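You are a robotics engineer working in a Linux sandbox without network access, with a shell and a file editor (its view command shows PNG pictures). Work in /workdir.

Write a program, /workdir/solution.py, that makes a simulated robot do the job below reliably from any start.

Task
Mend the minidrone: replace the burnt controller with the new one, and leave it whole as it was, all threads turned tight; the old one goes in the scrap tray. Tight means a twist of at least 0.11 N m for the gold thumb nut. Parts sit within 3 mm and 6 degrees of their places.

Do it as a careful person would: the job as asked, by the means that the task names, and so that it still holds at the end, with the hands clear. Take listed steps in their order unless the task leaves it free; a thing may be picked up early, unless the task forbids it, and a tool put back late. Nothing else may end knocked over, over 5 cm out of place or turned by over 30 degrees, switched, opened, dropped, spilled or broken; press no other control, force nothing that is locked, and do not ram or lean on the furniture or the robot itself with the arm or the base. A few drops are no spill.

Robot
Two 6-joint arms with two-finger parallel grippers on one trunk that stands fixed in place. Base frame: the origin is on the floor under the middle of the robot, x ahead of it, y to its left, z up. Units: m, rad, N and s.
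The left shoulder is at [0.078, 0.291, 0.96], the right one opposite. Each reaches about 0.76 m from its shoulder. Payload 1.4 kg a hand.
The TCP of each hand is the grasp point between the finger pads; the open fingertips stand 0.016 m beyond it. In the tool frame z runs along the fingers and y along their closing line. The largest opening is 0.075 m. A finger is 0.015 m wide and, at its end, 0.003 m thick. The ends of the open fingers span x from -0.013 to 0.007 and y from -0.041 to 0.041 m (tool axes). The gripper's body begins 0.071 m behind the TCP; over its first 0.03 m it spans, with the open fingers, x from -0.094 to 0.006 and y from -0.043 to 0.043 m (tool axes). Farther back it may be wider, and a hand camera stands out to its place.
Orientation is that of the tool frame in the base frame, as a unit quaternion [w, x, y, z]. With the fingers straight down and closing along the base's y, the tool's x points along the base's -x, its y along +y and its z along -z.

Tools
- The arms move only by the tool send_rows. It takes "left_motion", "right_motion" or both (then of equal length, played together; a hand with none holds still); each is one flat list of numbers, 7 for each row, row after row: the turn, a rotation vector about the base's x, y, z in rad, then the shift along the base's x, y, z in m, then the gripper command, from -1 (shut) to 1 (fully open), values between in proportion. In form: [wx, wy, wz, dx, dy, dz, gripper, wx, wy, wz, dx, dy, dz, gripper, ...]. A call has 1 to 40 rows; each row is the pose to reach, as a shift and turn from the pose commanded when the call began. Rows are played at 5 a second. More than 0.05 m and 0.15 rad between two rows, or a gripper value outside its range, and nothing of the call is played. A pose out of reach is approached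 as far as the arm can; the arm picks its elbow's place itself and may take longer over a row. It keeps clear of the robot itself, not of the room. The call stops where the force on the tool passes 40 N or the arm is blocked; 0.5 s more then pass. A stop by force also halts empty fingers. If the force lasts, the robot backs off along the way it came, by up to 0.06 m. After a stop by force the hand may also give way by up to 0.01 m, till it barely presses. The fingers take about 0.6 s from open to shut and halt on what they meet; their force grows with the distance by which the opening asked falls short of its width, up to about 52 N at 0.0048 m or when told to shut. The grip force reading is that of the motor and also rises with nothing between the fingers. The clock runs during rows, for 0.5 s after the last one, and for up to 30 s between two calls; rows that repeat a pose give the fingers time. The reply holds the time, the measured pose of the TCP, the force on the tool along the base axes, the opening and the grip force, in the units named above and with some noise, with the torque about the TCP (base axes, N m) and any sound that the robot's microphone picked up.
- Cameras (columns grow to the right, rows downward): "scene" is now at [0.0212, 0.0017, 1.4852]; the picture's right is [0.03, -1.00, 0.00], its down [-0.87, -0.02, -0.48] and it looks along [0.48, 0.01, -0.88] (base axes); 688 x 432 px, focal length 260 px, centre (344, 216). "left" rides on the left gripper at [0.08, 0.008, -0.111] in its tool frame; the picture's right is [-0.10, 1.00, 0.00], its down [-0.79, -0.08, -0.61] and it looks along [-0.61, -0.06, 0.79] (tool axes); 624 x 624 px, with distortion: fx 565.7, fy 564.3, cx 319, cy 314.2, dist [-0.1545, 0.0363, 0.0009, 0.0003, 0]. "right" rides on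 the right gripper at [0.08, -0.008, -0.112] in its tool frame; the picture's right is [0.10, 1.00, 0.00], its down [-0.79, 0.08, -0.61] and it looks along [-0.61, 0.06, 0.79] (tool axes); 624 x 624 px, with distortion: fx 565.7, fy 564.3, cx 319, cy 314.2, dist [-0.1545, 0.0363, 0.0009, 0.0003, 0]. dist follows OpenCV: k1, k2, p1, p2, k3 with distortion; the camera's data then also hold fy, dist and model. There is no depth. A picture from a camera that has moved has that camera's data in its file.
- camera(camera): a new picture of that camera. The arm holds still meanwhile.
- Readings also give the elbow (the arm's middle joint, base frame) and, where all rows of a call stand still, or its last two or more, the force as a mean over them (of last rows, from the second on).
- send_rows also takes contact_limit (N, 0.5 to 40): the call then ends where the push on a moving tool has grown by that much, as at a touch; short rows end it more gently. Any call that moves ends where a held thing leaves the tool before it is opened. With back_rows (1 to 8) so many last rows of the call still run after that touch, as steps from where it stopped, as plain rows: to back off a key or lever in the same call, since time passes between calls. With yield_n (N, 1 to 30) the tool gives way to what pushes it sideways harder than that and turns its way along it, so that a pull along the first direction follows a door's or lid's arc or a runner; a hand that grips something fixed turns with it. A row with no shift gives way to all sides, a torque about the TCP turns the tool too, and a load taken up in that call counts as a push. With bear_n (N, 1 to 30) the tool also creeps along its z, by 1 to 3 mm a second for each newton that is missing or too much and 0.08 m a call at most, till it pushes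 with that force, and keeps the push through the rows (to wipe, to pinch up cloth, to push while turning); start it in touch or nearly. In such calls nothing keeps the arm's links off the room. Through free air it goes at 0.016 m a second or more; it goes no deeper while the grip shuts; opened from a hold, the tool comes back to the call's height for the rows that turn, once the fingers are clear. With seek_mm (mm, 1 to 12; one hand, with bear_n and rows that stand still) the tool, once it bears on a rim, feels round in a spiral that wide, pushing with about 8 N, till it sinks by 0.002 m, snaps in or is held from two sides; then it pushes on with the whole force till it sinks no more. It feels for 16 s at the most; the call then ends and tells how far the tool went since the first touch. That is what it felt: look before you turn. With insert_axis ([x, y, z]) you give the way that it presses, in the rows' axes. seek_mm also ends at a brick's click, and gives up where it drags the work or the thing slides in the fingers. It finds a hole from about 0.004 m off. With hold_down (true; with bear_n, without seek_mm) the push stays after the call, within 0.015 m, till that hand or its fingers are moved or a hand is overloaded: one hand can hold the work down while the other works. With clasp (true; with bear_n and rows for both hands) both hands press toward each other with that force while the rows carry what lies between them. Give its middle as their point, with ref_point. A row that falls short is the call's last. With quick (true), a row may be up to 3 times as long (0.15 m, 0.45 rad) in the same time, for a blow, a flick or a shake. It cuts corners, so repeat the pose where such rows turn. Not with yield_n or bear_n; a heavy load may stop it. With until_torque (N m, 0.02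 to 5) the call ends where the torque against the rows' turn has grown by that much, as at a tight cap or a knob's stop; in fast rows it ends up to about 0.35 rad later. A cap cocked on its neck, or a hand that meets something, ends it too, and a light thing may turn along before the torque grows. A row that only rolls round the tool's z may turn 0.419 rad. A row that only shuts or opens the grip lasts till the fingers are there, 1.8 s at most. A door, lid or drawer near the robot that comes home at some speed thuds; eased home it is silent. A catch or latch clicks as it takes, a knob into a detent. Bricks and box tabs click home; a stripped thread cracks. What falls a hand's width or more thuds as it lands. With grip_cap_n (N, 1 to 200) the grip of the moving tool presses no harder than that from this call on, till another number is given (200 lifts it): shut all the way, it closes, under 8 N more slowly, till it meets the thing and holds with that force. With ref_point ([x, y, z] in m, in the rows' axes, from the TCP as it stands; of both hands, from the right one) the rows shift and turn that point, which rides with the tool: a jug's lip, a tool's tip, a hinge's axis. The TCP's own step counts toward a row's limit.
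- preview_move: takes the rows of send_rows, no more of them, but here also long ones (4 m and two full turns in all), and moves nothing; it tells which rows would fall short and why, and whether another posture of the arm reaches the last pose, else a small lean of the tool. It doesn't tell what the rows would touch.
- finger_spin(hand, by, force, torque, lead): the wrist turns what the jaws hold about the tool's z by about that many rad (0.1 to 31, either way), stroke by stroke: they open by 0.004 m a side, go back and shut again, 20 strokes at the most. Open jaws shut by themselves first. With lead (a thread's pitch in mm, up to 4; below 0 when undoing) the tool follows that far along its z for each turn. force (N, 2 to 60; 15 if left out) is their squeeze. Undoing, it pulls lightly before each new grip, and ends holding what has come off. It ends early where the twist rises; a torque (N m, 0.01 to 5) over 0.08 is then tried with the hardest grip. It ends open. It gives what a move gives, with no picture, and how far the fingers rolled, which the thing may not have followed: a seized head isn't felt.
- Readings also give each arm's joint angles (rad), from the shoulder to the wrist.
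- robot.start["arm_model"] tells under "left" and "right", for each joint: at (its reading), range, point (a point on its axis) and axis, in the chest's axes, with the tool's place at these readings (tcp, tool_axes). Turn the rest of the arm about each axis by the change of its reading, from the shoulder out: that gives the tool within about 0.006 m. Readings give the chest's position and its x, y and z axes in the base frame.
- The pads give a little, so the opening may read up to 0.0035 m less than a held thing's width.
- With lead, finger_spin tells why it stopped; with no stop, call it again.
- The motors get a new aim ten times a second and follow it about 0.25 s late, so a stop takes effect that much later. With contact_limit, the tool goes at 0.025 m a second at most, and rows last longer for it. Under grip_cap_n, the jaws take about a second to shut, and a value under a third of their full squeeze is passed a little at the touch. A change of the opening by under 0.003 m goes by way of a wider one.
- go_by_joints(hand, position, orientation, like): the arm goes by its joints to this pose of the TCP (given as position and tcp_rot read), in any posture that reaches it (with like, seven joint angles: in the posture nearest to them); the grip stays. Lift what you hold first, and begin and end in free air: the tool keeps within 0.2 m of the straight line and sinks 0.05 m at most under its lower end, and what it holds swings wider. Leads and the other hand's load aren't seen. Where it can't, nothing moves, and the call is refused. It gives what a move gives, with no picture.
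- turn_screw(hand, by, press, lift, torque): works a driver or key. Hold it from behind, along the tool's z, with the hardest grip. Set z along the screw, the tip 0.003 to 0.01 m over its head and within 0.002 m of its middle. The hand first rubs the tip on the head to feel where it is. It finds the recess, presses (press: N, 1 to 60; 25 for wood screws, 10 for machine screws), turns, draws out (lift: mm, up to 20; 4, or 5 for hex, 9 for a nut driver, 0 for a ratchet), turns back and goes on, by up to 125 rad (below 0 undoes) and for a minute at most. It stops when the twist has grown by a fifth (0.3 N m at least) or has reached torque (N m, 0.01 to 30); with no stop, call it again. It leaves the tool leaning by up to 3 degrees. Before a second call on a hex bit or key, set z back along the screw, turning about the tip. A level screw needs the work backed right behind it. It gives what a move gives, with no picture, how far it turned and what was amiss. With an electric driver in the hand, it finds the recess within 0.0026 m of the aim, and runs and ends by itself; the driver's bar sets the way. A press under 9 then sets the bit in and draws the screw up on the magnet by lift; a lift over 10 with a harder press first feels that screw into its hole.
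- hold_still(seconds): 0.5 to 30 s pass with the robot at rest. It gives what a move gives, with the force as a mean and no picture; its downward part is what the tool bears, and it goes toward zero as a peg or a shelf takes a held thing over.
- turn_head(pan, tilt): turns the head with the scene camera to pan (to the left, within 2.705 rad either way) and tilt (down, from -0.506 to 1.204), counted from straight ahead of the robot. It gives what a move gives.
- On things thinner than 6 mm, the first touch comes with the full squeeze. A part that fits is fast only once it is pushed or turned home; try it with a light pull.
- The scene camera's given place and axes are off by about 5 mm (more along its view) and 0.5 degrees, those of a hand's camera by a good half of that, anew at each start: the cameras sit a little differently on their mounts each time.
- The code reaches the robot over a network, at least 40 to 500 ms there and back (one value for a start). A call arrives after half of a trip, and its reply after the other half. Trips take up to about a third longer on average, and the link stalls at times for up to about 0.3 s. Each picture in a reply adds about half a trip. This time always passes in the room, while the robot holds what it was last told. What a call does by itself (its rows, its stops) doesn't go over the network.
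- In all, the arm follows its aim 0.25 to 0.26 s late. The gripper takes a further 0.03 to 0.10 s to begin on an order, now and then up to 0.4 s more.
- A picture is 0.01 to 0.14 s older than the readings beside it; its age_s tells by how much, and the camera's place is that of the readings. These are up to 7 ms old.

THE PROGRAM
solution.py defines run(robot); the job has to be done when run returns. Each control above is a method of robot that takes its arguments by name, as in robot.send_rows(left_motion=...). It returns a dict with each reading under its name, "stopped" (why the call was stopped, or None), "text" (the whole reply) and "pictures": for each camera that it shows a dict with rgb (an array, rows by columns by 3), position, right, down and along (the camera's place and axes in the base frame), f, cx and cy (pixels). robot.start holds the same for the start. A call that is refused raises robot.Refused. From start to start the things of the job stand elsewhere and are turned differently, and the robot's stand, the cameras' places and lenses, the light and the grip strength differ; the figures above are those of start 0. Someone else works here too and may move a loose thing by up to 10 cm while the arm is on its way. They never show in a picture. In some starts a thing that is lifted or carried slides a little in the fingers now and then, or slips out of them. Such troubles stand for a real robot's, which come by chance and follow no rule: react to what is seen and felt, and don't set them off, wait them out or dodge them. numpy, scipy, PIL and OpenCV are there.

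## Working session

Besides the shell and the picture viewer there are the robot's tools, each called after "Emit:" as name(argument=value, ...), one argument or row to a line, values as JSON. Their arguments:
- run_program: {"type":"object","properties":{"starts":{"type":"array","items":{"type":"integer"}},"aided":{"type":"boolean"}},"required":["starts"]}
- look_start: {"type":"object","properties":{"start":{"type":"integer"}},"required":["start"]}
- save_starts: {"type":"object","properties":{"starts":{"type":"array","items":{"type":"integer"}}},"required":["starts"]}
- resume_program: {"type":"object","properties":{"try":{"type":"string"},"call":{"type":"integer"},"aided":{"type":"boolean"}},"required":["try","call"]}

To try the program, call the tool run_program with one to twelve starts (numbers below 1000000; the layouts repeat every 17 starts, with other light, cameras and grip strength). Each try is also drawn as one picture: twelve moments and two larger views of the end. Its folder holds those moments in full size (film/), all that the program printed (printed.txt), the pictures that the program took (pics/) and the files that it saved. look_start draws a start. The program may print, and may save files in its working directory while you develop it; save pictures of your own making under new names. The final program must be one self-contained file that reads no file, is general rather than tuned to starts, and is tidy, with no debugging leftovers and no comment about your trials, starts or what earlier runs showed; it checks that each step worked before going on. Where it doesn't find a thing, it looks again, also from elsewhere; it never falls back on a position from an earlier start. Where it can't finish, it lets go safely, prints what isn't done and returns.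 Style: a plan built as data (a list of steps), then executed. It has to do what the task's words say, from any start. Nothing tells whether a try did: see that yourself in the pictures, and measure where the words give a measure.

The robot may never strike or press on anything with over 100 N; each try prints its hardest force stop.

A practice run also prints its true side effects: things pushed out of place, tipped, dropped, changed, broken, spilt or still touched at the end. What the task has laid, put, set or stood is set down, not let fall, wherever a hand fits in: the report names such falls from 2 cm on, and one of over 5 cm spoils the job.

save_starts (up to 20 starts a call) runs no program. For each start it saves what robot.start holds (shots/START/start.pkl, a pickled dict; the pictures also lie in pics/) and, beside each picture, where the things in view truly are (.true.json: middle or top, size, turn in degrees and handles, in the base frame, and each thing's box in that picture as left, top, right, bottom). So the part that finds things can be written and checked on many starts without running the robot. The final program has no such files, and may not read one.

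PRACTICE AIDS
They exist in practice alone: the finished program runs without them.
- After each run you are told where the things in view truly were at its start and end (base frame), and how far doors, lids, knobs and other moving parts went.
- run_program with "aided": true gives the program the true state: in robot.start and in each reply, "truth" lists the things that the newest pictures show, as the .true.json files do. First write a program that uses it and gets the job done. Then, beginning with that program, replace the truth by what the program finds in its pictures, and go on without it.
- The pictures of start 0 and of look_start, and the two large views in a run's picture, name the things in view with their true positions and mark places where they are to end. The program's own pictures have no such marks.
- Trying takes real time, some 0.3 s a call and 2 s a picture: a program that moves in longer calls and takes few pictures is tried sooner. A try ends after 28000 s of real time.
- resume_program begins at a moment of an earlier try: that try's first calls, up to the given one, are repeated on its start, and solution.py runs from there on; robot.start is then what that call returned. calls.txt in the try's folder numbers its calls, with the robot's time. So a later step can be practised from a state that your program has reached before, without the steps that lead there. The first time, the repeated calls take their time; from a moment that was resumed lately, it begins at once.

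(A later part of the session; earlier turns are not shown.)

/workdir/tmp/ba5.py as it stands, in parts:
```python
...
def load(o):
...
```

View /workdir/tmp/a.png

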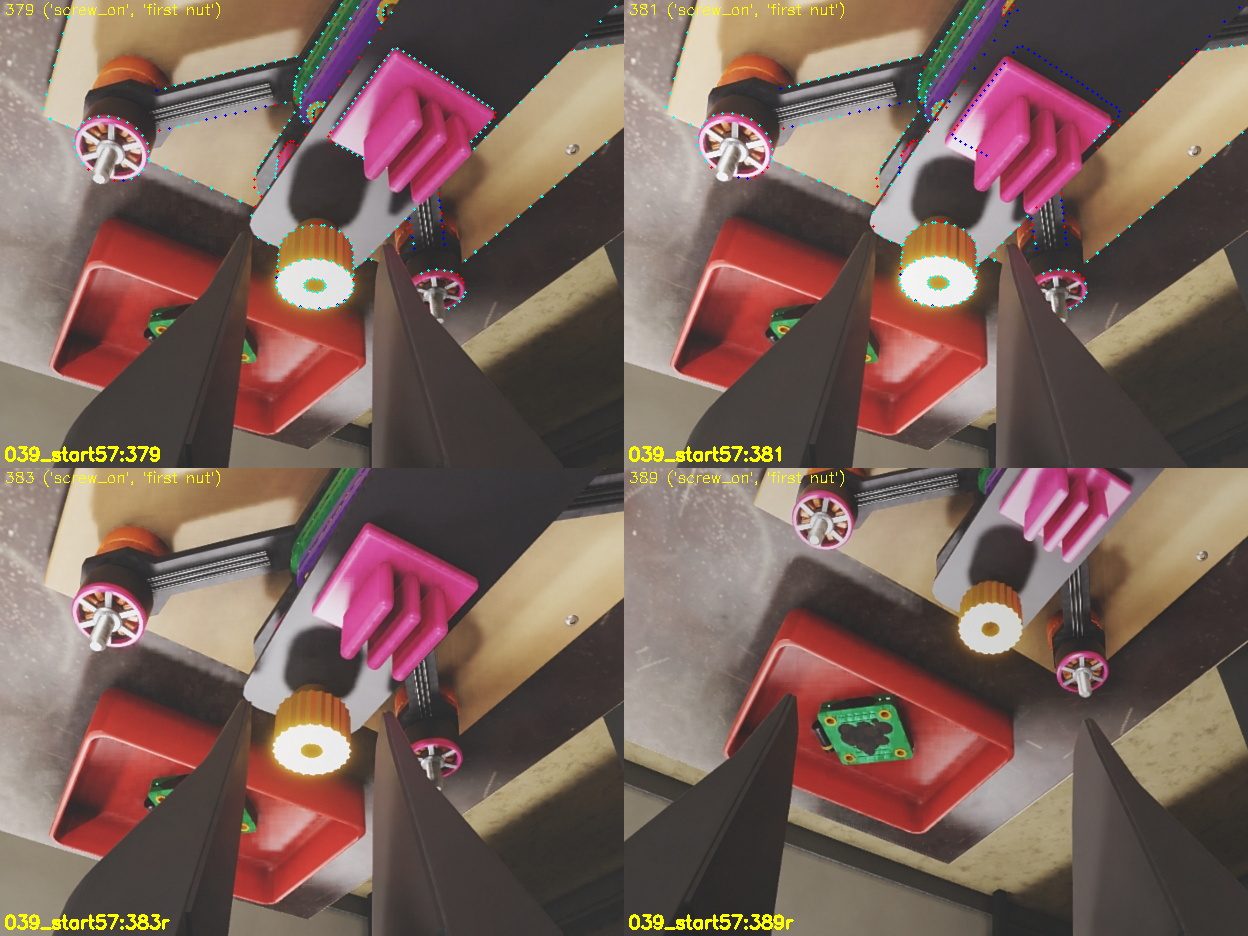

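```bash
cd /workdir && cp -r src old/src_039 && python3 - <<'E'
import glob,pickle,numpy as np
v=[];low=[]
for d in sorted(glob.glob('/workdir/runs/03[689]_*')):
    st,L=pickle.load(open(d+'/log.pkl','rb'))
    for e in L:
        if e['kind']=='look' and 'frame' in e['counts']:
            m,s=e['counts']['frame'];v.append((m/max(s,1),s))
            if m/max(s,1)<.45: low.append((d[-11:],e['n'],int(m),int(s)))
v=np.array(v);print(len(v),np.percentile(v[:,0],[.1,.5,1,2,5,20,50]).round(2),np.percentile(v[:,1],[.1,1,5,50]));print(low)
E
awk '/TROUBLE/{p=1} /unscrew second/{p=0; exit} p' runs/039_start52/trace.txt | grep -v -E "^ \[|weak" | cut -c1-170 | tail -42
```

```text
3428 [0.24 0.3  0.37 0.42 0.52 0.62 0.7 ] [ 28.427  75.     94.    161.   ]
[('036_start46', 368, 31, 71), ('036_start46', 370, 41, 98), ('036_start46', 372, 33, 86), ('036_start46', 374, 34, 89), ('036_start46', 379, 38, 94), ('036_start47', 450, 55, 144), ('036_start50', 368, 46, 114), ('036_start50', 370, 38, 105), ('036_start50', 375, 27, 106), ('036_start50', 384, 42, 110), ('036_start50', 386, 49, 114), ('036_start50', 388, 50, 120), ('036_start50', 390, 49, 116), ('036_start50', 395, 44, 116), ('036_start55', 380, 48, 119), ('036_start55', 382, 52, 124), ('036_start55', 387, 55, 127), ('38_start100', 427, 44, 106), ('38_start100', 429, 52, 122), ('38_start100', 431, 55, 123), ('38_start101', 358, 42, 107), ('38_start101', 360, 48, 121), ('38_start101', 362, 51, 122), ('38_start101', 367, 56, 126), ('38_start106', 152, 36, 82), ('039_start51', 476, 42, 107), ('039_start51', 540, 47, 114), ('039_start51', 542, 44, 113), ('039_start51', 544, 27, 99), ('039_start51', 546, 39, 108), ('039_start51', 551, 40, 110), ('039_start52', 53, 31, 96), ('039_start52', 59, 30, 100), ('039_start52', 61, 25, 105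), ('039_start52', 63, 26, 111), ('039_start52', 65, 24, 114), ('039_start52', 73, 30, 105), ('039_start52', 79, 30, 104), ('039_start52', 81, 24, 112), ('039_start52', 83, 25, 108), ('039_start52', 91, 29, 106), ('039_start52', 97, 30, 103), ('039_start53', 167, 45, 122), ('039_start53', 446, 59, 138), ('039_start53', 462, 57, 142), ('039_start53', 464, 61, 144), ('039_start53', 518, 41, 129), ('039_start64', 160, 34, 80), ('039_start65', 353, 44, 111), ('039_start65', 355, 47, 115), ('039_start65', 357, 47, 118), ('039_start65', 359, 43, 111), ('039_start65', 361, 40, 119), ('039_start65', 363, 44, 109), ('039_start65', 369, 50, 121), ('039_start67', 338, 48, 108), ('039_start67', 340, 55, 127), ('039_start67', 342, 33, 114), ('039_start67', 346, 38, 105), ('039_start67', 355, 27, 110), ('039_start67', 357, 48, 116), ('039_start67', 359, 51, 119), ('039_start67', 364, 34, 118), ('039_start68', 416, 34, 81), ('039_start68', 418, 42, 119), ('039_start68', 420, 46, 120), ('039_start68', 422, 44, 118), ('039_start68', 427, 49, 117), ('039_start72', 566, 51, 118), ('039_start72', 568, 41, 114), ('039_start72', 570, 43, 113), ('039_start72', 572, 37, 102), ('039_start72', 574, 36, 96), ('039_start72', 576, 37, 111), ('039_start72', 581, 46, 120), ('039_start82', 392, 31, 99), ('039_start82', 394, 26, 93), ('039_start82', 396, 22, 90), ('039_start82', 401, 19, 88), ('039_start82', 410, 37, 106), ('039_start82', 412, 38, 104), ('039_start82', 414, 31, 103), ('039_start82', 416, 40, 110), ('039_start82', 418, 29, 100), ('039_start82', 423, 36, 114), ('039_start82', 498, 26, 78), ('039_start84', 320, 44, 103), ('039_start84', 322, 48, 125), ('039_start84', 324, 46, 122), ('039_start84', 326, 40, 115), ('039_start84', 328, 39, 112), ('039_start84', 333, 45, 120)]
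211.9 n=77 stroke right [ 0.26 -1.2   2.4 ]
215.0 n=79    look jig jig:66/68 fra:30/104 bur:1/2 fli:7/17 can:31/63 fir:43/70 sec:0/0 jump [ 0.2  0.1 -0. ]
219.0 n=81    look jig jig:60/66 fra:24/112 bur:0/8 fli:7/17 can:28/80 fir:42/70 sec:0/0 jump [ 0.6 -1.8  1.2]
219.0 n=81 servo [ 1.6 -2.7  1.4  0.5 -5.  -3.3]
223.1 n=83    look jig jig:58/68 fra:25/108 bur:1/10 fli:3/17 can:35/92 fir:43/70 sec:0/0 jump [-0.1  0.5 -0.1]
223.1 n=83 servo [-0.3 -0.3 -1.3 -0.6  2.6 -4.7]
228.4 n=86 lowered 0.5
228.4 n=87 TROUBLE the jig is not where it was look:976 < straddle:1268 < unscrew:1512 < take_step:1646
228.4 n=87    truth [('gold t', [-3.0, 41.0, 68.0], -90.0, 4), ('gold t', [-4.0, -43.0, 73.0], -102.0, 4)]
232.7 n=89 stroke right [ 0.26 -1.2   2.4 ]
235.4 n=91    look jig jig:64/68 fra:29/106 bur:4/5 fli:9/18 can:33/68 fir:41/70 sec:0/0 jump [-0.5  0.2 -1.4]
239.4 n=93 TROUBLE the jig is not where it was look:976 < servo:1245 < straddle:1265 < unscrew:1512 < take_step:1646
239.4 n=93    truth [('gold t', [-3.0, 41.0, 68.0], -90.0, 4), ('gold t', [-4.0, -43.0, 73.0], -102.0, 4)]
243.4 n=95 stroke right [ 0.26 -1.2   2.4 ]
246.1 n=97    look jig jig:68/68 fra:30/103 bur:1/2 fli:6/16 can:27/63 fir:44/70 sec:0/0 jump [-0.1 -0.6 -0.1]
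250.1 n=99    look jig jig:16/66 fra:88/106 bur:1/9 fli:2/16 can:67/82 fir:60/70 sec:0/0 jump [ 3.6 -3.8 -3.3]
250.1 n=99 servo [ 3.8 -3.6 -1.5 28.2 36.  14.9]
254.5 n=101    look jig jig:18/66 fra:91/106 bur:0/9 fli:10/21 can:65/87 fir:63/70 sec:0/0 jump [-0.2 -0.4  0.4]
254.5 n=101 servo [ 0.7 -0.6  2.2  7.5  2.6 -1.3]
259.0 n=104 lowered 0.6
259.0 n=105    look jig jig:20/60 fra:84/104 bur:0/12 fli:22/30 can:61/96 fir:64/70 sec:14/16 jump [-0.1  0.4 -0.4]
259.0 n=105 straddle [-1.8  1.9  0.3  1.1  3.7  4.1]
265.1 n=108    look jig jig:18/66 fra:88/107 bur:0/10 fli:10/21 can:58/89 fir:65/70 sec:0/0 jump [-0.2  0.   0.3]
265.1 n=108 servo [-0.1 -0.4  1.5  2.7 -1.4  0.4]
269.4 n=111 lowered 0.5
269.4 n=112    look jig jig:20/60 fra:91/107 bur:0/12 fli:18/25 can:61/96 fir:64/70 sec:10/12 jump [-0.   0.5 -0.1]
269.4 n=112 straddle [-0.8  0.   0.5 -3.8  5.3  1.6]
271.5 n=113 gap 0.018
276.0 n=116    look jig jig:63/78 fra:116/155 bur:18/24 fli:38/44 can:57/104 fir:37/44 sec:69/70 jump [-9.1 -3.2  3.2]
279.1 n=119    look jig jig:69/85 fra:122/158 bur:16/24 fli:42/44 can:80/105 fir:38/44 sec:67/70 jump [-0.4  0.1 -0.6]
279.1 n=119 pulled 7.8 lift 2.8 gain 2.4
281.7 n=121    look jig jig:61/81 fra:128/171 bur:15/24 fli:40/43 can:73/110 fir:37/44 sec:69/70 jump [-0.3 -0.5  1.4]
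281.7 n=121 ===== set_aside first nut
281.7 n=121 set down first nut [120. -56.] 0.79 room 20.0
286.2 n=123    look jig jig:90/104 fra:93/132 bur:4/4 fli:0/0 can:12/17 fir:30/44 sec:0/0 jump [-1.7  2.8  3.7]
290.6 n=125 press 13.5 13.7
292.0 n=126 press 8.5 9.8
293.4 n=127 press 3.5 4.7
294.7 n=128 press -1.5 -2.0
296.0 n=129 press -6.5 -2.5
297.4 n=130 press -11.5 -2.9
301.8 n=134    look first nut fir:61/70 jump [ 0. -0. -1.]
```

```bash
cd /workdir && wc -l src/*.py && cat src/f_job.py
```

```text
    87 src/a_geometry.py
   227 src/b_vision.py
    60 src/base0.py
   127 src/c_models.py
   281 src/d_arm.py
   171 src/e_bench.py
   804 src/f_job.py
     5 src/head.py
   112 src/vis0.py
    19 src/x1.py
    26 src/x10.py
    17 src/x11.py
    30 src/x2.py
    63 src/x3.py
    15 src/x4.py
    15 src/x4b.py
    63 src/x5.py
    67 src/x6.py
    19 src/x7.py
    15 src/x7b.py
    20 src/x8.py
     7 src/x9.py
    43 src/x_common.py
    94 src/z_dev.py
  2387 total


# ------------------------------------------------------------------- the job

TILTS, FAR_TILTS = (.22, .32, .42, .5), (.32, .5, .58, .66)
GRIP_FORCE, NUT_FORCE = 25, 30
TIGHT = .28                                                  # N m: enough, whatever friction adds to the reading
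LEAD = .00075 / (2 * np.pi)                                  # how far a nut rises for each radian
LOOSE_RISE, THREAD_RISE = .0044, .0048                       # between these heights a nut comes off its thread
SEARCH = (0, 0, .0012, -.0012, .0022, -.0022)                # how far ahead of its seat a part is offered, try by try


def grasp(kind, yaw, tilt):
    """The tool's pose in a part's frame."""
    height = kind.low + .004 * np.cos(tilt) + .007 * np.sin(tilt)
    return shift(0, kind.bulge / 2 * abs(np.cos(yaw)), height) @ hand_turn(yaw, tilt) @ shift(.0015, 0, -.012)


def gape(kind):
    return kind.width + kind.bulge / 2 + .015


def footprint(kind):
    """Points that a part covers on the bench."""
    return np.c_[grid((0, 0), 1, .5).reshape(-1, 2) * kind.size, np.zeros(25)]


def fingerprint(kind, G):
    """Points that the open fingertips cover in the grasp G."""
    return apply(G, [[x, side * (gape(kind) / 2 + .003), .016] for x in (-.007, .007) for side in (-1, 1)])


class Job:
    def __init__(self, robot):
        self.robot = robot
        self.arms = [Arm(robot, side) for side in ('right', 'left')]
        self.jig = Thing('jig', JIG, play=FIXED)
        self.frame = Thing('frame', FRAME, self.jig, play=SEATED)
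        self.tray = Thing('scrap tray', TRAY)
        self.things = [self.jig, self.frame, self.tray, Thing('new controller', CONTROLLER, None, shift(z=.0265)),
                       Thing('burnt controller', CONTROLLER, self.frame, shift(z=.0265), SEATED),
                       Thing('flight board', BOARD, self.frame, shift(z=.0355), SEATED),
                       Thing('canopy', CANOPY, self.frame, shift(z=.052), SEATED),
                       Thing('first nut', NUT, self.frame, shift(0, -STUD_Y, .054), THREADED),
                       Thing('second nut', NUT, self.frame, shift(0, STUD_Y, .054), THREADED)]
        self.named = {thing.name: thing for thing in self.things}
        self.bench, self.stretch = None, 0

    # ---- seeing

    def family(self, root, arm=None):
        """A thing on the bench with what it carries, and what the arm holds."""
        return [root] + [thing for thing in self.things if thing is not root and thing.root in (root, arm)]

    def accept(self, arm, things, fit):
        """Takes over what a fit tells about the things and about the arm."""
        for thing, local, count in zip(things, fit.locals, fit.counts):
            thing.met, thing.shown = count
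            if thing.share > .2 and thing is not things[0]:
                thing.local = local
        root = things[0]
        trace_before(arm)
        root.local = root.local if root is self.jig else level(arm.eye @ fit.seen, BENCH)
        arm.anchor(root.pose @ inv(arm.mount @ fit.seen))
        trace_look(self, arm, things, fit)

    def picture(self, arm):
        view = arm.picture()
        if arm.gap > WIDE - .001 and len(arm.finger_views) < 4:
            arm.calibrate(view)
        return view

    def look(self, arm, root, span=20):
        """Measures where the hand is with respect to a thing on the bench."""
        view, things = self.picture(arm), self.family(root, arm)
        for span in dict.fromkeys((span, 90, 0)):
            fit = track(view, things, inv(arm.eye) @ root.pose, arm, span)
            if share_of(things, fit) > root.kind.sure:
                self.accept(arm, things, fit)
                self.check_hold(arm, view)
                return view
            trace('weak look', span, fit.counts)
        raise Trouble('the %s is not where it was' % root.name)

    def check_course(self, arm):
        """Sets the arm right by the jig, where enough of it is in view."""
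        things = self.family(self.jig, arm)
        fit = track(self.picture(arm), things, inv(arm.eye) @ self.jig.pose, arm, 60)
        if share_of(things, fit, 100) > .5 and fit.counts[1, 0] > 15:
            self.accept(arm, things, fit)

    def check_hold(self, arm, view, doubt=False):
        """Follows a held part that has slid in the fingers."""
        part = self.held(arm)
        if part and not self.grips(arm, part):
            raise Trouble('the %s has slipped out' % part.name)
        if part and (doubt or part.share < .5):
            pivot = arm.pose @ shift(z=.012)
            guesses = [pivot @ pose(rot([0, pitch, 0])) @ inv(pivot) @ part.pose for pitch in (0, -.15, .15, -.3, .3)]
            P, share = match(view, arm, part.kind, guesses, 48, LOOSE)[0]
            trace('refit', part.name, part.share, share, mm(difference(P, part.pose)))
            if share > part.share + (.05 if doubt else .2):
                part.local = inv(arm.pose) @ P

    def check_place(self, part):
        if part.share < part.kind.sure - .06:
            self.lose(part)
            raise Trouble('the %s is not where it was' % part.name)

    def grips(self, arm, part):
        return -.003 < arm.gap - part.kind.width < .002 + part.kind.bulge

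    def vacant(self, thing, place):
        """Whether a place on the bench is not taken by the thing's twin or by the jig."""
        others = [other for other in self.things
                  if other is not thing and (other.kind is thing.kind or other is self.jig)]
        return all(np.abs((inv(other.pose) @ place)[:2, 3]).max() > 1.1 * other.kind.size[0] for other in others)

    def places_like(self, thing, view, eye, screens, centre, radius):
        places = patches(view, eye, screens, thing.kind, centre, radius, BENCH)
        return [place for place in places if self.vacant(thing, place)]

    def glance(self, thing, view):
        """Sets the thing where the head's picture shows it, and tells whether it does so clearly."""
        guesses = []
        for place in self.places_like(thing, view, view.given, [], np.array([.5, 0]), .45):
            fit = recognise(view, self.family(thing), view.given, place)
            guesses.append(place)
            if share_of(self.family(thing), fit) > .5:
                thing.local = standing(view.given, fit.seen)
                return True
        thing.local = guesses[0] if guesses else thing.local
        return False

    def overview(self, pan=0., tilt=1.):
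        for arm in self.arms:
            arm.rest()
        self.robot.turn_head(pan=pan, tilt=tilt)
        return View(self.robot.camera(camera='scene')['pictures']['scene'])

    def viewpoint(self, place, arms, heading=None, aside=0):
        """An arm and a pose from which its camera looks at a place."""
        for tilt in (.2, .35, .5):
            for arm in arms:
                bearing = arm.chain.bearing(place)
                for yaw in [heading] * (heading is not None) + [bearing + turn for turn in (0, .8, -.8, 1.5, -1.5)]:
                    above = shift(*place[:2, 3], TRAVEL + .01) @ spin(yaw + aside)
                    T = above @ shift(-.01 - .2 * tilt) @ hand_turn(0, tilt)
                    if arm.bend(T) > .55:
                        return arm, T
        return None, None

    def haunts(self, thing):
        """Where to look for a thing: where it was last, near there, where the head sees its colour, round the jig."""
        last = thing.pose
        yield last
        yield from (shift(.08 * np.cos(angle), .08 * np.sin(angle)) @ last for angle in np.arange(4) * np.pi / 2)
        view = self.overview()
        yield from self.places_like(thing, view, view.given, [], last[:2, 3], .4)
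        yield from (self.jig.pose @ spin(angle) @ shift(.19) for angle in np.arange(8) * np.pi / 4)

    def spot(self, arm, thing, place):
        """Takes a picture and finds the thing in it. Else gives the place, if any, that is worth a closer look."""
        view, things = self.picture(arm), self.family(thing, arm)
        spots = self.places_like(thing, view, arm.eye, arm.screens(), place[:2, 3], .15)
        for spot in [None] + spots:
            if spot is None:
                fit = track(view, things, inv(arm.eye) @ thing.pose, arm, 130 if thing is self.jig else 60)
            else:
                fit = recognise(view, things, arm.eye, spot @ spin(yaw_of(thing.pose)), arm)
            seen = right_way(view, thing, arm.eye, fit.seen)
            trace('find', thing.name, spot is not None and mm(spot[:2, 3] - place[:2, 3]), round(share_of(things, fit), 2))
            clear = seen is not None and share_of(things, fit) > thing.kind.sure + .05
            if clear and self.vacant(thing, arm.eye @ seen):
                self.accept(arm, things, fit._replace(seen=seen))
                return True, None
        return False, spots[0] if spots else None

    def find(self, thing, arms=None):
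        """Finds a thing on the bench with a hand's camera."""
        for place in self.haunts(thing):
            for turn in (0, .7, -.7):
                near = sorted(self.arms, key=lambda arm: apart(arm.pose, place))
                arm, T = self.viewpoint(place, arms or near, thing.heading, turn)
                if arm is None:
                    break
                if thing is not self.jig:
                    self.meet(arm)
                self.go(arm, T, None if self.held(arm) else WIDE)
                found, place = self.spot(arm, thing, place)
                if found:
                    return arm
                if place is None:
                    break
        raise Trouble('the %s is not to be seen' % thing.name)

    def spot_on_drone(self, arm, part):
        """Takes a picture and tells whether it shows a dropped part on the drone or its jig."""
        view, kind, seat = self.look(arm, self.jig, 60), part.kind, self.frame.pose @ part.seat
        twins = [other.pose for other in self.things if other.kind is kind and other is not part]
        ways = np.arange(0 if kind is NUT else 8) * np.pi / 4
        leans = [np.eye(4)] + [pose(rot(spin(way)[:3, 0] * .4)) for way in ways]
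        guesses = [place @ lean @ spin(yaw) for floor in (BENCH + .015, BENCH + .05)
                   for place in patches(view, arm.eye, arm.screens(), kind, self.jig.pose[:2, 3], .125, floor)[:3]
                   for lean in leans for yaw in np.arange(-.01, kind.period, np.pi / 12)]
        for P, share in match(view, arm, kind, guesses, 28, part.play)[:4]:
            seen = right_way(view, part, arm.eye, inv(arm.eye) @ P)
            trace('on drone', share, seen is not None, mm((inv(self.frame.pose) @ P)[:3, 3]), lean_of(P))
            if seen is not None and share > kind.sure + .15 and all(apart(P, twin) > .015 for twin in twins):
                part.local = arm.eye @ seen
                part.hand_to(self.jig, part.play)
                if kind is NUT and apart(P, seat) < .004:
                    part.base, part.local, part.play = self.frame, up(part.seat, self.rise(part)), THREADED
                return True
        return False

    def look_for(self, part):
        """Finds a dropped part: on the drone, if it fell near there, or else on the bench."""
        arms = sorted(self.arms, key=lambda arm: arm.distance(part.pose[:3, 3]))
        for turn in (0, .9, -.9) if apart(part.pose, self.jig.pose) < .13 else ():
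            arm, T = self.viewpoint(self.jig.pose, arms, None, turn)
            self.go(arm, T, WIDE)
            if self.spot_on_drone(arm, part):
                break
        else:
            part.play = STANDING if part.kind is NUT else LYING
            self.find(part)
        part.dropped = False

    # ---- choosing

    def held(self, arm):
        return next((thing for thing in self.things if thing.base is arm), None)

    def clearance(self, part):
        """A function that gives how far points are from the bench's edge and from all things but the part."""
        free = self.bench.bare.copy()
        for thing in self.things:
            margin = .008 if thing.kind.width else .012 if thing is self.tray else .002
            for P in [thing.pose] * (thing.base is None) + [thing.berth]:
                if P is not None and thing is not part:
                    free &= ~self.bench.covered(thing.kind, P, margin)
        return self.bench.clearance(free)

    def bare_places(self, part):
        """Poses on the bench with room for the part and the fingers, the handiest first."""
        least, here, found = self.clearance(part), part.pose, []
        points = np.r_[footprint(part.kind), fingerprint(part.kind, grasp(part.kind, np.pi / 2, 0))]
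        places = self.bench.places[::2, ::2].reshape(-1, 2)
        away = np.linalg.norm(places - (here[:2, 3] + self.jig.pose[:2, 3]) / 2, axis=1)
        mover = part.base if isinstance(part.base, Arm) else min(self.arms, key=lambda arm: arm.distance(here[:3, 3]))
        nearest = np.min([arm.distance(places) for arm in self.arms], 0)
        effort = away + 2 * np.maximum(nearest - .46, 0) + np.maximum(mover.distance(places) - .48, 0)
        effort += .3 * sum(np.linalg.norm(places - P[:2, 3], axis=1) < .04 for P in self.bench.doubted)
        for yaw in yaw_of(self.jig.pose) + np.arange(8) * np.pi / 4:
            room = least(places[:, None] + apply(spin(yaw), points)[:, :2])
            cost = effort + .025 * abs(wrap(yaw - yaw_of(here))) + 900 * np.maximum(.022 - room, 0) ** 2
            found += [(cost[i], *places[i], yaw) for i in np.nonzero((room > .005) & (away < .3))[0]]
        return [shift(x, y, BENCH) @ spin(yaw) for _, x, y, yaw in sorted(found)]

    def yaws(self, part, far=False):
        """The ways to grip a part. Only one that lies far out is also gripped the way that does not suit the drone."""
        return np.arange(8) * np.pi / 4 if part.kind is NUT else (np.pi / 2, -np.pi / 2) + (0, np.pi) * far

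    def works(self, arm, T):
        """Whether the arm gets to T from above, with its camera clear of the drone."""
        camera = apply(inv(self.jig.pose) @ T, CAMERA_CHIN)[:, None]
        top = .073 if self.named['canopy'].root is self.jig else .060
        peaks = np.array([(*motor, .055) for motor in MOTORS] + [(0, y, top) for y in (-STUD_Y, 0, STUD_Y)])
        clear = (np.linalg.norm((camera - peaks)[..., :2], axis=-1) > .033) | (camera[..., 2] > peaks[:, 2] + .007)
        return clear.all() and arm.bend(T) > .55 - self.stretch and arm.bend(up(T, .045)) > .4 - self.stretch

    def out_of_reach(self, complaint):
< truncated lines 300-498 >
...else LYING)
        part.local, part.berth = level(part.local, BENCH), None
        self.look(arm, part, 60)

    def rise(self, part):
        return (inv(self.frame.pose @ part.seat) @ part.pose)[2, 3]

    # ---- turning nuts

    def axis(self, nut):
        """The upright pose at a nut, turned as the frame is."""
        return shift(*nut.pose[:3, 3]) @ spin(yaw_of(self.frame.pose))

    def sweep(self, arm, P, G, start, end):
        """Commands that turn the hand from P @ spin(start) @ G to P @ spin(end) @ G."""
        count = int(abs(end - start) / .38) + 3
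        speeds = np.minimum(1, .4 * np.minimum(np.arange(count) + 1, count - np.arange(count)))
        path = [arm.aim]
        for yaw in start + (end - start) * np.cumsum(speeds) / speeds.sum():
            path.append(arm.angles(P @ spin(yaw) @ G, path[-1]))
        return arm.ahead(path[1:])

    def wind(self, arm, nut, G, start, end):
        """One stroke: shuts the fingers, turns, opens them and turns back."""
        P, here = self.axis(nut), arm.command
        arm.bias += .5 * (arm.aim - arm.q)
        there, back = self.sweep(arm, P, G, start, end), self.sweep(arm, P, G, end, start)
        arm.play([here] + there + [there[-1]] * 2 + back, [0.] * (len(there) + 2) + [gape(NUT)] * (len(back) + 1),
                 quick=True, grip_cap_n=NUT_FORCE)
        self.look(arm, self.jig)
        trace('wind', mm(self.rise(nut), 2), mm(difference(arm.pose, nut.pose @ spin(start) @ G)[:3]))
        self.check_place(nut)
        if np.linalg.norm(difference(arm.pose, self.axis(nut) @ spin(start) @ G)[:3]) > .0045:
            self.straddle(arm, nut, spin(start) @ G)

    def turn_back(self, arm, nut, G, start, end):
        arm.relax(gape(NUT))
        arm.play(self.sweep(arm, self.axis(nut), G, start, end), quick=True)
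        self.look(arm, self.jig)
        self.check_place(nut)

    def comes_off(self, arm, nut, turn):
        """Turns a gripped nut and lifts it a little. Tells whether that takes it off its stud. If not, the drone
        has come along and is put back."""
        def height():
            self.look(arm, self.jig)
            return (inv(self.frame.pose) @ arm.pose)[2, 3]

        gain = 0
        try:
            arm.play(turn, quick=True)
            arm.relax()
            before, start, known = height(), arm.pose, (arm.offsets, arm.anchors)
            self.frame.play = LOOSE
            for aim in np.arange(.003, .016, .002):
                arm.move(up(start, aim))
                lift = arm.pose[2, 3] - start[2, 3]
                if lift > .0025:
                    gain = height() - before
                    arm.offsets, arm.anchors = known
                    trace('pulled', mm(self.rise(nut)), 'lift', mm(lift), 'gain', mm(gain))
                    if lift > .0045 or not .0005 < gain < .002:
                        break
            for step in range(0 if gain > .002 else 7):
                arm.move(shift(*spin(2 * step)[:2, 0] * .001 * min(step, 3), -.002 - .001 * step) @ start)
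                trace('put back', mm(difference(arm.pose, start)[:3]))
                if arm.pose[2, 3] < start[2, 3] + .001:
                    break
        finally:
            self.frame.local, self.frame.play = self.frame.seat, SEATED
            if gain <= .002:
                nut.base, nut.local, nut.play = self.frame, up(nut.seat, THREAD_RISE), THREADED
        return nut.base is arm

    def catch_thread(self, nut):
        """Sets a nut on its stud and gives it a short turn, until it holds against a light pull."""
        arm, tilt, least, most = nut.stroke
        start = min(most, (least + most) / 2 + .4)
        seats = [nut.seat @ spin(start - yaw) for yaw in self.yaws(nut)]
        self.fetch(nut, lambda: [self.frame.pose @ seat for seat in seats], [arm], [tilt])
        nut.local, end = nut.local @ spin(heading_of(inv(nut.local)) - start), start - .8
        for ahead in SEARCH:
            excess = self.offer(nut, ahead) - NUT.rise
            P, G = self.axis(nut), spin(-start) @ inv(nut.local)
            if not self.comes_off(arm, nut, self.sweep(arm, up(P, -.005), G, start, end)):
                return self.turn_back(arm, nut, grasp(NUT, 0, tilt), end, most)
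            if abs(excess) < .003:                           # it stood on the stud's tip, which gauges its depth
                ray = apply(nut.pose, [0, 0, NUT.height]) - arm.eye[:3, 3]
                nut.local, nut.play = inv(arm.pose) @ shift(*-ray * excess / ray[2]) @ nut.pose, GAUGED
        self.put_aside(nut)
        raise Trouble('the %s does not catch its thread' % nut.name)

    def tighten(self, arm, nut, G, start, end, force):
        """Turns a nut in short steps. Tells whether the twist has grown to that of a tight one."""
        def turn_to(yaw):
            return arm.move(P @ spin(yaw) @ G, .03)[arm.side + '_ft_torque'][2]

        P, yaw, torque = self.axis(nut), start - .25, 0
        idle = turn_to(yaw)
        arm.play([arm.command] * 3, 0., grip_cap_n=force)
        while yaw > end + .25:
            yaw -= .25 if torque < TIGHT / 2 else .12
            torque = turn_to(yaw) - idle
            trace('twist', round(torque, 2))
            if torque > TIGHT:
                arm.relax(gape(NUT))
                return True
        self.turn_back(arm, nut, G, yaw, start)
        return False

    # ---- the steps of the plan

    def survey(self):
        for pan, tilt in ((0., 1.), (.4, .9), (-.4, .9)):
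            view = self.overview(pan, tilt)
            if self.glance(self.jig, view):
                break
        else:
            raise Trouble('the drone is not to be seen')
        loose = [self.tray, self.named['new controller']]
        for thing in loose:
            thing.local = self.jig.pose
            self.glance(thing, view)
        self.bench = BenchMap(view, self.jig, loose)

    def meet(self, arm):
        """Lets an arm see the drone from above before it first goes near it."""
        if not arm.anchors:
            self.find(self.jig, [arm])

    def make_room(self, part):
        """Keeps a place on the bench for a part, so that those set aside earlier do not take it."""
        places = self.bare_places(part)
        if part.base is None:
            ends = self.grasps(part, self.frame.pose @ part.seat)
            arms = list(dict(self.grasps(part, part.pose)))
            part.berth = next((place for place in places if any(self.works(arm, place @ G) for arm, G in ends)
                               and self.grasps(part, place, arms)), None)
        else:
            way = self.route(part, part.pose, places)
            part.berth = way and way[2]

    def unscrew(self, nut):
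        if nut.base is not self.frame:
            return
        arm, tilt, start, end = nut.stroke = self.stroke(nut)
        G = grasp(NUT, 0, tilt)
        self.straddle(arm, nut, spin(start) @ G)
        for _ in range(int(60 / (end - start))):
            if self.rise(nut) < LOOSE_RISE:
                self.wind(arm, nut, G, start, end)
                continue
            P = self.axis(nut)
            self.close(arm, nut)
            if self.comes_off(arm, nut, self.sweep(arm, up(P, .001), G, start, end)):
                arm.move(up(arm.pose, .015))
                return self.look(arm, self.jig)
            self.turn_back(arm, nut, G, end, start)
        raise Trouble('the %s does not come off' % nut.name)

    def set_aside(self, part):
        if part.play is THREADED:
            self.unscrew(part)
        if part.base is not None:
            self.set_down(part, self.fetch(part, lambda: self.bare_places(part)))

    def read_arrow(self, board):
        """The flight board's arrow tells which way round the boards sit in the frame."""
        arms = sorted(self.arms, key=lambda arm: -apart(arm.pose, arm.home))
        for aside in (0, .7, -.7):
            arm, T = self.viewpoint(board.pose, arms, heading_of(arms[0].pose), aside)
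            self.go(arm, T, WIDE)
            view = self.look(arm, self.jig, 60)
            turn = way_round(view, BOARD, inv(arm.eye) @ board.pose)
            if turn is not None:
                board.local = board.seat = board.seat @ turn
                old, new = self.named['burnt controller'], self.named['new controller']
                old.local = old.seat = new.seat = level(board.seat, old.seat[2, 3])
                return
        raise Trouble('the arrow on the %s is not to be seen' % board.name)

    def in_tray(self, part):
        return (np.abs((inv(self.tray.pose) @ part.pose)[:3, 3]) < (.045, .03, .02)).all()

    def scrap(self, part):
        if not isinstance(part.base, Arm):
            self.find(self.tray)
        if part.base is None and self.find(part) and self.in_tray(part):
            return part.hand_to(self.tray, LOOSE)
        turns = [spin(eighth * np.pi / 4) for eighth in (2, 6, 0, 4, 1, 3, 5, 7)]
        goal = self.fetch(part, lambda: [self.tray.pose @ shift(z=.004) @ turn for turn in turns])
        arm, inside = part.base, inv(self.tray.pose) @ goal
        self.go(arm, up(goal @ inv(part.local), .07))
        self.look(arm, self.tray, 90)
        goal = self.tray.pose @ inside @ inv(part.local)
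        arm.move(up(goal, .015), .012)
        self.press(arm, goal, .025, .008)
        self.let_go(part, self.tray, LOOSE)
        self.look(arm, self.tray, 60)
        trace('in the tray', mm(part.local[:3, 3]), part.share)
        if part.share < .2 or not self.in_tray(part):
            self.lose(part)
            raise Trouble('the %s is not seen to lie in the tray' % part.name)

    def offer(self, part, ahead):
        """Lowers a held part over its pins or studs. Gives how far above its seat it has come to rest."""
        arm = part.base

        def goal():
            T = self.frame.pose @ part.seat @ inv(part.local)
            return shift(*spin(heading_of(T))[:3, 0] * ahead) @ T

        self.go(arm, up(goal(), part.kind.rise + .025))
        self.check_hold(arm, self.look(arm, self.jig, 60), doubt=ahead != 0 and part.kind is not NUT)
        self.servo(arm, self.jig, lambda: up(goal(), part.kind.rise + .004), .0007, tries=6)
        self.press(arm, goal(), .008)
        self.look(arm, self.jig)
        trace('offered', mm((inv(self.frame.pose @ part.seat) @ part.pose)[:3, 3]))
        return self.rise(part)

    def fit(self, part):
        self.fetch(part, lambda: [self.frame.pose @ part.seat])
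        for ahead in SEARCH:
            if self.offer(part, ahead) < .0025:
                arm = self.let_go(part, self.frame, LOOSE)
                self.look(arm, self.jig)
                miss = difference(part.local, part.seat)
                trace('seated', mm(miss), part.share)
                if part.share < .2 or np.linalg.norm(miss[:3]) > .002 or np.linalg.norm(miss[3:]) > .06:
                    raise Trouble('the %s does not sit right' % part.name)
                part.play = SEATED
                return
            part.base.move(up(part.base.pose, part.kind.rise + .008 - self.rise(part)))
        self.put_aside(part)
        raise Trouble('the %s does not go home' % part.name)

    def screw_on(self, nut):
        arm, tilt, end, start = nut.stroke
        G = grasp(NUT, 0, tilt)
        if nut.base is self.frame:
            self.straddle(arm, nut, spin(start) @ G)
        else:
            self.catch_thread(nut)
        for _ in range(int(50 / (start - end))):
            if self.rise(nut) > LEAD * (start - end) + .0003:
                self.wind(arm, nut, G, start, end)
        for force in NUT_FORCE + np.linspace(0, 15, int(10 / (start - end)) + 3):
            if self.tighten(arm, nut, G, start, end, force):
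                self.look(arm, self.jig)
                trace('tight', mm(self.rise(nut), 2), nut.share)
                trace_truth(self, 'nut')
                if nut.share > .3 and self.rise(nut) < .001:
                    return arm.move(up(arm.pose, .03), .008)
                break
        raise Trouble('the %s is not down and tight' % nut.name)

    def withdraw(self):
        for arm in self.arms:
            arm.rest()

    # ---- carrying out the plan

    def lose(self, part):
        """Takes a part to have dropped, somewhere near where it was."""
        part.hand_to(None, STANDING if part.kind is NUT else LOOSE)
        part.local, part.dropped = level(part.local, BENCH), True

    def recover(self):
        """After a mishap: notes what has been lost, frees the empty hands and lifts them clear."""
        for arm in self.arms:
            part = self.held(arm)
            if part and not self.grips(arm, part):
                self.lose(part)
            if arm.pose[2, 3] < TRAVEL:
                arm.relax(None if self.held(arm) else min(WIDE, max(arm.opening, arm.gap + .012)))
                arm.move(raised(arm.pose), .01)

    def take_step(self, action, *names):
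        for part in self.things:
            if part.dropped:
                self.look_for(part)
        getattr(self, action)(*(self.named[name] for name in names))

    def attempt(self, action, *arguments):
        try:
            action(*arguments)
            return True
        except (Trouble, self.robot.Refused) as trouble:
            print('Trouble: %s.' % trouble)
            trace_trouble(self, trouble)
            return False

    def carry_out(self, plan):
        """Takes the steps in turn, each again after a mishap. Gives those that are not done."""
        for index, step in enumerate(plan):
            trace_step(self, *step)
            self.stretch = 0
            for _ in range(8):
                if self.attempt(self.take_step, *step):
                    break
                self.attempt(self.recover)
            else:
                return plan[index:]
        return []

    def give_up(self):
        for part in filter(None, map(self.held, self.arms)):
            if not self.attempt(self.put_aside, part) and isinstance(part.base, Arm):
                self.attempt(self.put_back, part)
        self.attempt(self.recover)
        self.attempt(self.withdraw)


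PLAN = [('survey',), ('find', 'new controller'), ('find', 'scrap tray'),
        ('make_room', 'new controller'), ('make_room', 'canopy'), ('make_room', 'flight board'),
        ('unscrew', 'first nut'), ('set_aside', 'first nut'),
        ('unscrew', 'second nut'), ('set_aside', 'second nut'),
        ('set_aside', 'canopy'),
        ('read_arrow', 'flight board'), ('set_aside', 'flight board'),
        ('scrap', 'burnt controller'),
        ('fit', 'new controller'), ('fit', 'flight board'), ('fit', 'canopy'),
        ('screw_on', 'first nut'), ('screw_on', 'second nut'),
        ('withdraw',)]


def run(robot):
    job = Job(robot)
    undone = job.carry_out(PLAN)
    if undone:
        job.give_up()
        print('Not done: %s.' % '; '.join(' '.join(step).replace('_', ' ') for step in undone))
    else:
        print('The minidrone is mended.')
```

```bash
cd /workdir && cat src/e_bench.py
```

```text
# ------------------------------------------------------ what is on the bench

# How far a thing may be from where it is thought to be, along and about its own axes.
FIXED = (.005, .005, .005, .012, .012, .012)
LYING = (.005, .005, .005, .012, .012, .06)
STANDING = (.005, .005, .005, 0, 0, 0)
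SEATED = (.0004, .0004, 0, 0, 0, .004)
THREADED = (0, 0, .001, 0, 0, 0)
HELD = (.001, .001, .001, .02, .02, .02)
UPRIGHT = (.001, .001, .001, 0, 0, 0)
GAUGED = (.001, .001, 0, 0, 0, 0)
LOOSE = (.002, .002, .002, .04, .04, .03)

Fit = namedtuple('Fit', 'seen locals counts')


class Thing:
    """Something of a kind, with a pose on its base: another thing, an arm's tool, or the room (None)."""

    def __init__(self, name, kind, base=None, seat=np.eye(4), play=LYING):
        self.name, self.kind = name, kind
        self.base, self.seat, self.local, self.play = base, seat, seat, play
        self.met = self.shown = 0
        self.heading = self.berth = self.stroke = self.taken_at = None
        self.failed_grasps, self.dropped = [], False

    @property
    def pose(self):
        return self.local if self.base is None else self.base.pose @ self.local

    @property
    def root(self):
        """The arm that holds it, or the thing on the bench that carries it."""
        return self if self.base is None else self.base.root if isinstance(self.base, Thing) else self.base

    @property
    def share(self):
        return self.met / max(self.shown, 1)

    def hand_to(self, base, play):
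        """Keeps its place in the room and takes another base."""
        self.local = self.pose if base is None else inv(base.pose) @ self.pose
        self.base, self.play = base, play


def track(view, things, seen, arm=None, span=20):
    """Fits things to a picture. The first stands on the bench, about at `seen` in the camera's frame; the others
    are on it or in the hand."""
    models, screens = [thing.kind.model for thing in things], arm.screens() if arm else []
    priors = [thing.seat if thing.play is SEATED else thing.local for thing in things]

    def places(x):
        placed = {arm: inv(arm.mount)} if arm else {}
        for thing, prior, step in zip(things, priors, x.reshape(-1, 6)):
            placed[thing] = (seen if thing is things[0] else placed[thing.base] @ prior) @ twist(step)
        return [placed[thing] for thing in things]

    def edges(poses):
        return visible_edges(view, models, poses, screens)

    if span:
        poses, wide = places(np.zeros(6 * len(things))), span > 30
        on_bench = [pair for thing, *pair in zip(things, poses, edges(poses)) if thing.root is things[0]]
        seen = slide(view, *zip(*on_bench), span, np.arange(-2, 3) * .04 if wide else (0,),
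                     (.93, 1, 1.07) if wide else (1,)) @ seen
        if things[0].play is not FIXED:
            seen = inv(arm.eye) @ standing(arm.eye, seen)
    x, counts = refine([view] * len(things), places, edges, np.concatenate([thing.play for thing in things]),
                       (4, 3, 2, 2) if not arm else (10, 8, 6, 6, 4, 3, 2, 2) if span > 30 else (10, 6, 4, 3, 2, 2))
    return Fit(places(x)[0], [prior @ twist(step) for prior, step in zip(priors, x.reshape(-1, 6))], counts)


def match(view, arm, kind, guesses, span, play):
    """Fits a part alone from several poses in the room. Gives poses with their shares of edges, the best first."""
    def edges(poses):
        return visible_edges(view, [kind.model], poses, screens)

    screens, fits = arm.screens(), []
    for C in (inv(arm.eye) @ P for P in guesses):
        C = slide(view, [C], edges([C]), span) @ C
        x, counts = refine([view], lambda x: [C @ twist(x)], edges, play, (10, 6, 4, 3, 2, 2))
        fits.append((arm.eye @ C @ twist(x), counts[0, 0] / max(counts[0, 1], 40)))
    return sorted(fits, key=lambda fit: -fit[1])


def share_of(things, fit, fewest=30):
    """How much of the outline of things[0] and what it carries lies on edges."""
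    met, shown = fit.counts[[thing.root is things[0] for thing in things]].sum(0)
    return met / max(shown, fewest)


def recognise(view, things, eye, place, arm=None):
    """The best fit of things[0], with what it carries, near a place and at any yaw."""
    def met(fit):
        return fit.counts[[thing.root is things[0] for thing in things], 0].sum()

    fit = max((track(view, things, inv(eye) @ place @ spin(yaw), arm, 28 if arm else 0)
               for yaw in np.arange(-.01, things[0].kind.period, np.pi / 12)), key=met)
    return max(fit, track(view, things, inv(eye) @ standing(eye, fit.seen), arm, 0), key=met)


def way_round(view, kind, seen):
    """The quarter turn that puts a square part's token where the picture shows it; None where that is not clear."""
    tint, *spots = kind.token

    def contrast(C):
        with_tint, without = (view.colours(view.pixels(apply(C, points))[None])[0] @ tint for points in spots)
        return (with_tint.mean() - without.mean()) * view.shows(apply(C, spots[1])).all()

    turns = [spin(quarter * np.pi / 2) for quarter in range(4)]
    scores = [max(contrast(seen @ turn @ shift(x)) for x in (-.0008, 0, .0008)) for turn in turns]
    second, best = np.sort(scores)[2:]
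    trace('way round', np.round(scores))
    return turns[np.argmax(scores)] if best > max(18, 2 * second) else None


def right_way(view, thing, eye, seen):
    """Of the poses that look alike, the one that a thing's token tells or, with none, the nearest to its last."""
    turned, period = wrap(yaw_of(thing.pose) - yaw_of(eye @ seen)), thing.kind.period
    turn = spin(np.round(turned / period) * period if period else turned)
    turn = way_round(view, thing.kind, seen) if thing.kind.token else turn
    return None if turn is None else seen @ turn


def standing(eye, seen):
    """The pose on the bench of something seen from a camera whose own pose is less sure."""
    P = eye @ seen
    ray = P[:3, 3] - eye[:3, 3]
    return shift(*(P[:3, 3] + ray * (BENCH - P[2, 3]) / ray[2])) @ spin(yaw_of(P))


class BenchMap:
    """Where the bench top is bare, from the head's picture: a grid round the jig, laid along the jig's sides."""

    CELL, RADIUS = .004, .4

    def __init__(self, view, jig, movable):
        self.origin, self.doubted, cells = jig.pose, [], grid((0, 0), self.RADIUS, self.CELL)
        self.places = cells @ jig.pose[:2, :2].T + jig.pose[:2, 3]
        colours, plain = view.top_view(view.given, [], self.places, BENCH)
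        colours = np.log(cv2.GaussianBlur(colours, (0, 0), .8) + 40)
        steps = cells[:, 0, 0]
        for axis in (0, 1):                                  # a straight edge that runs past the jig is the bench's rim
            slope = maximum_filter1d(np.linalg.norm(np.gradient(colours, axis=axis), axis=-1), 3, axis)
            along = np.percentile(np.compress(np.abs(steps) < .13, slope, 1 - axis), 25, 1 - axis)
            rims = steps[(along > max(.05, 3 * np.median(along))) & (np.abs(steps) > .115)]
            plain &= cells[..., axis] > rims[rims < 0].max(initial=-1) - 1.5 * self.CELL
            plain &= cells[..., axis] < rims[rims > 0].min(initial=1) + 1.5 * self.CELL
        inner = cv2.erode(plain.astype(np.uint8), np.ones((9, 9))) > 0
        colours -= .7 * colours.mean(-1, keepdims=True)      # a shadow changes the brightness alone
        edges = inner & (np.linalg.norm(np.gradient(colours, axis=(0, 1)), axis=(0, 3)) > .045)
        for thing in [jig] + movable:
            edges &= ~self.covered(thing.kind, thing.pose, .028)
        lines = cv2.connectedComponents(edges.astype(np.uint8))[1]
        edges &= np.bincount(lines.ravel())[lines] > 30
        self.bare = plain & (cv2.morphologyEx(edges.astype(np.uint8), cv2.MORPH_CLOSE, np.ones((9, 9))) == 0)

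    def covered(self, kind, P, margin):
        return (np.abs((self.places - P[:2, 3]) @ P[:2, :2]) < np.array(kind.size) + margin).all(-1)

    def clearance(self, free):
        """A function that gives, for sets of points, how far each set is from the nearest cell that is not free."""
        distance = cv2.distanceTransform(np.pad(free, 1).astype(np.uint8), cv2.DIST_L2, 5) * self.CELL

        def least(points):
            local = (np.asarray(points)[..., :2] - self.origin[:2, 3]) @ self.origin[:2, :2]
            cells = np.clip(np.round(local / self.CELL).astype(int) + len(distance) // 2, 0, len(distance) - 1)
            return distance[cells[..., 0], cells[..., 1]].min(-1)
        return least
```

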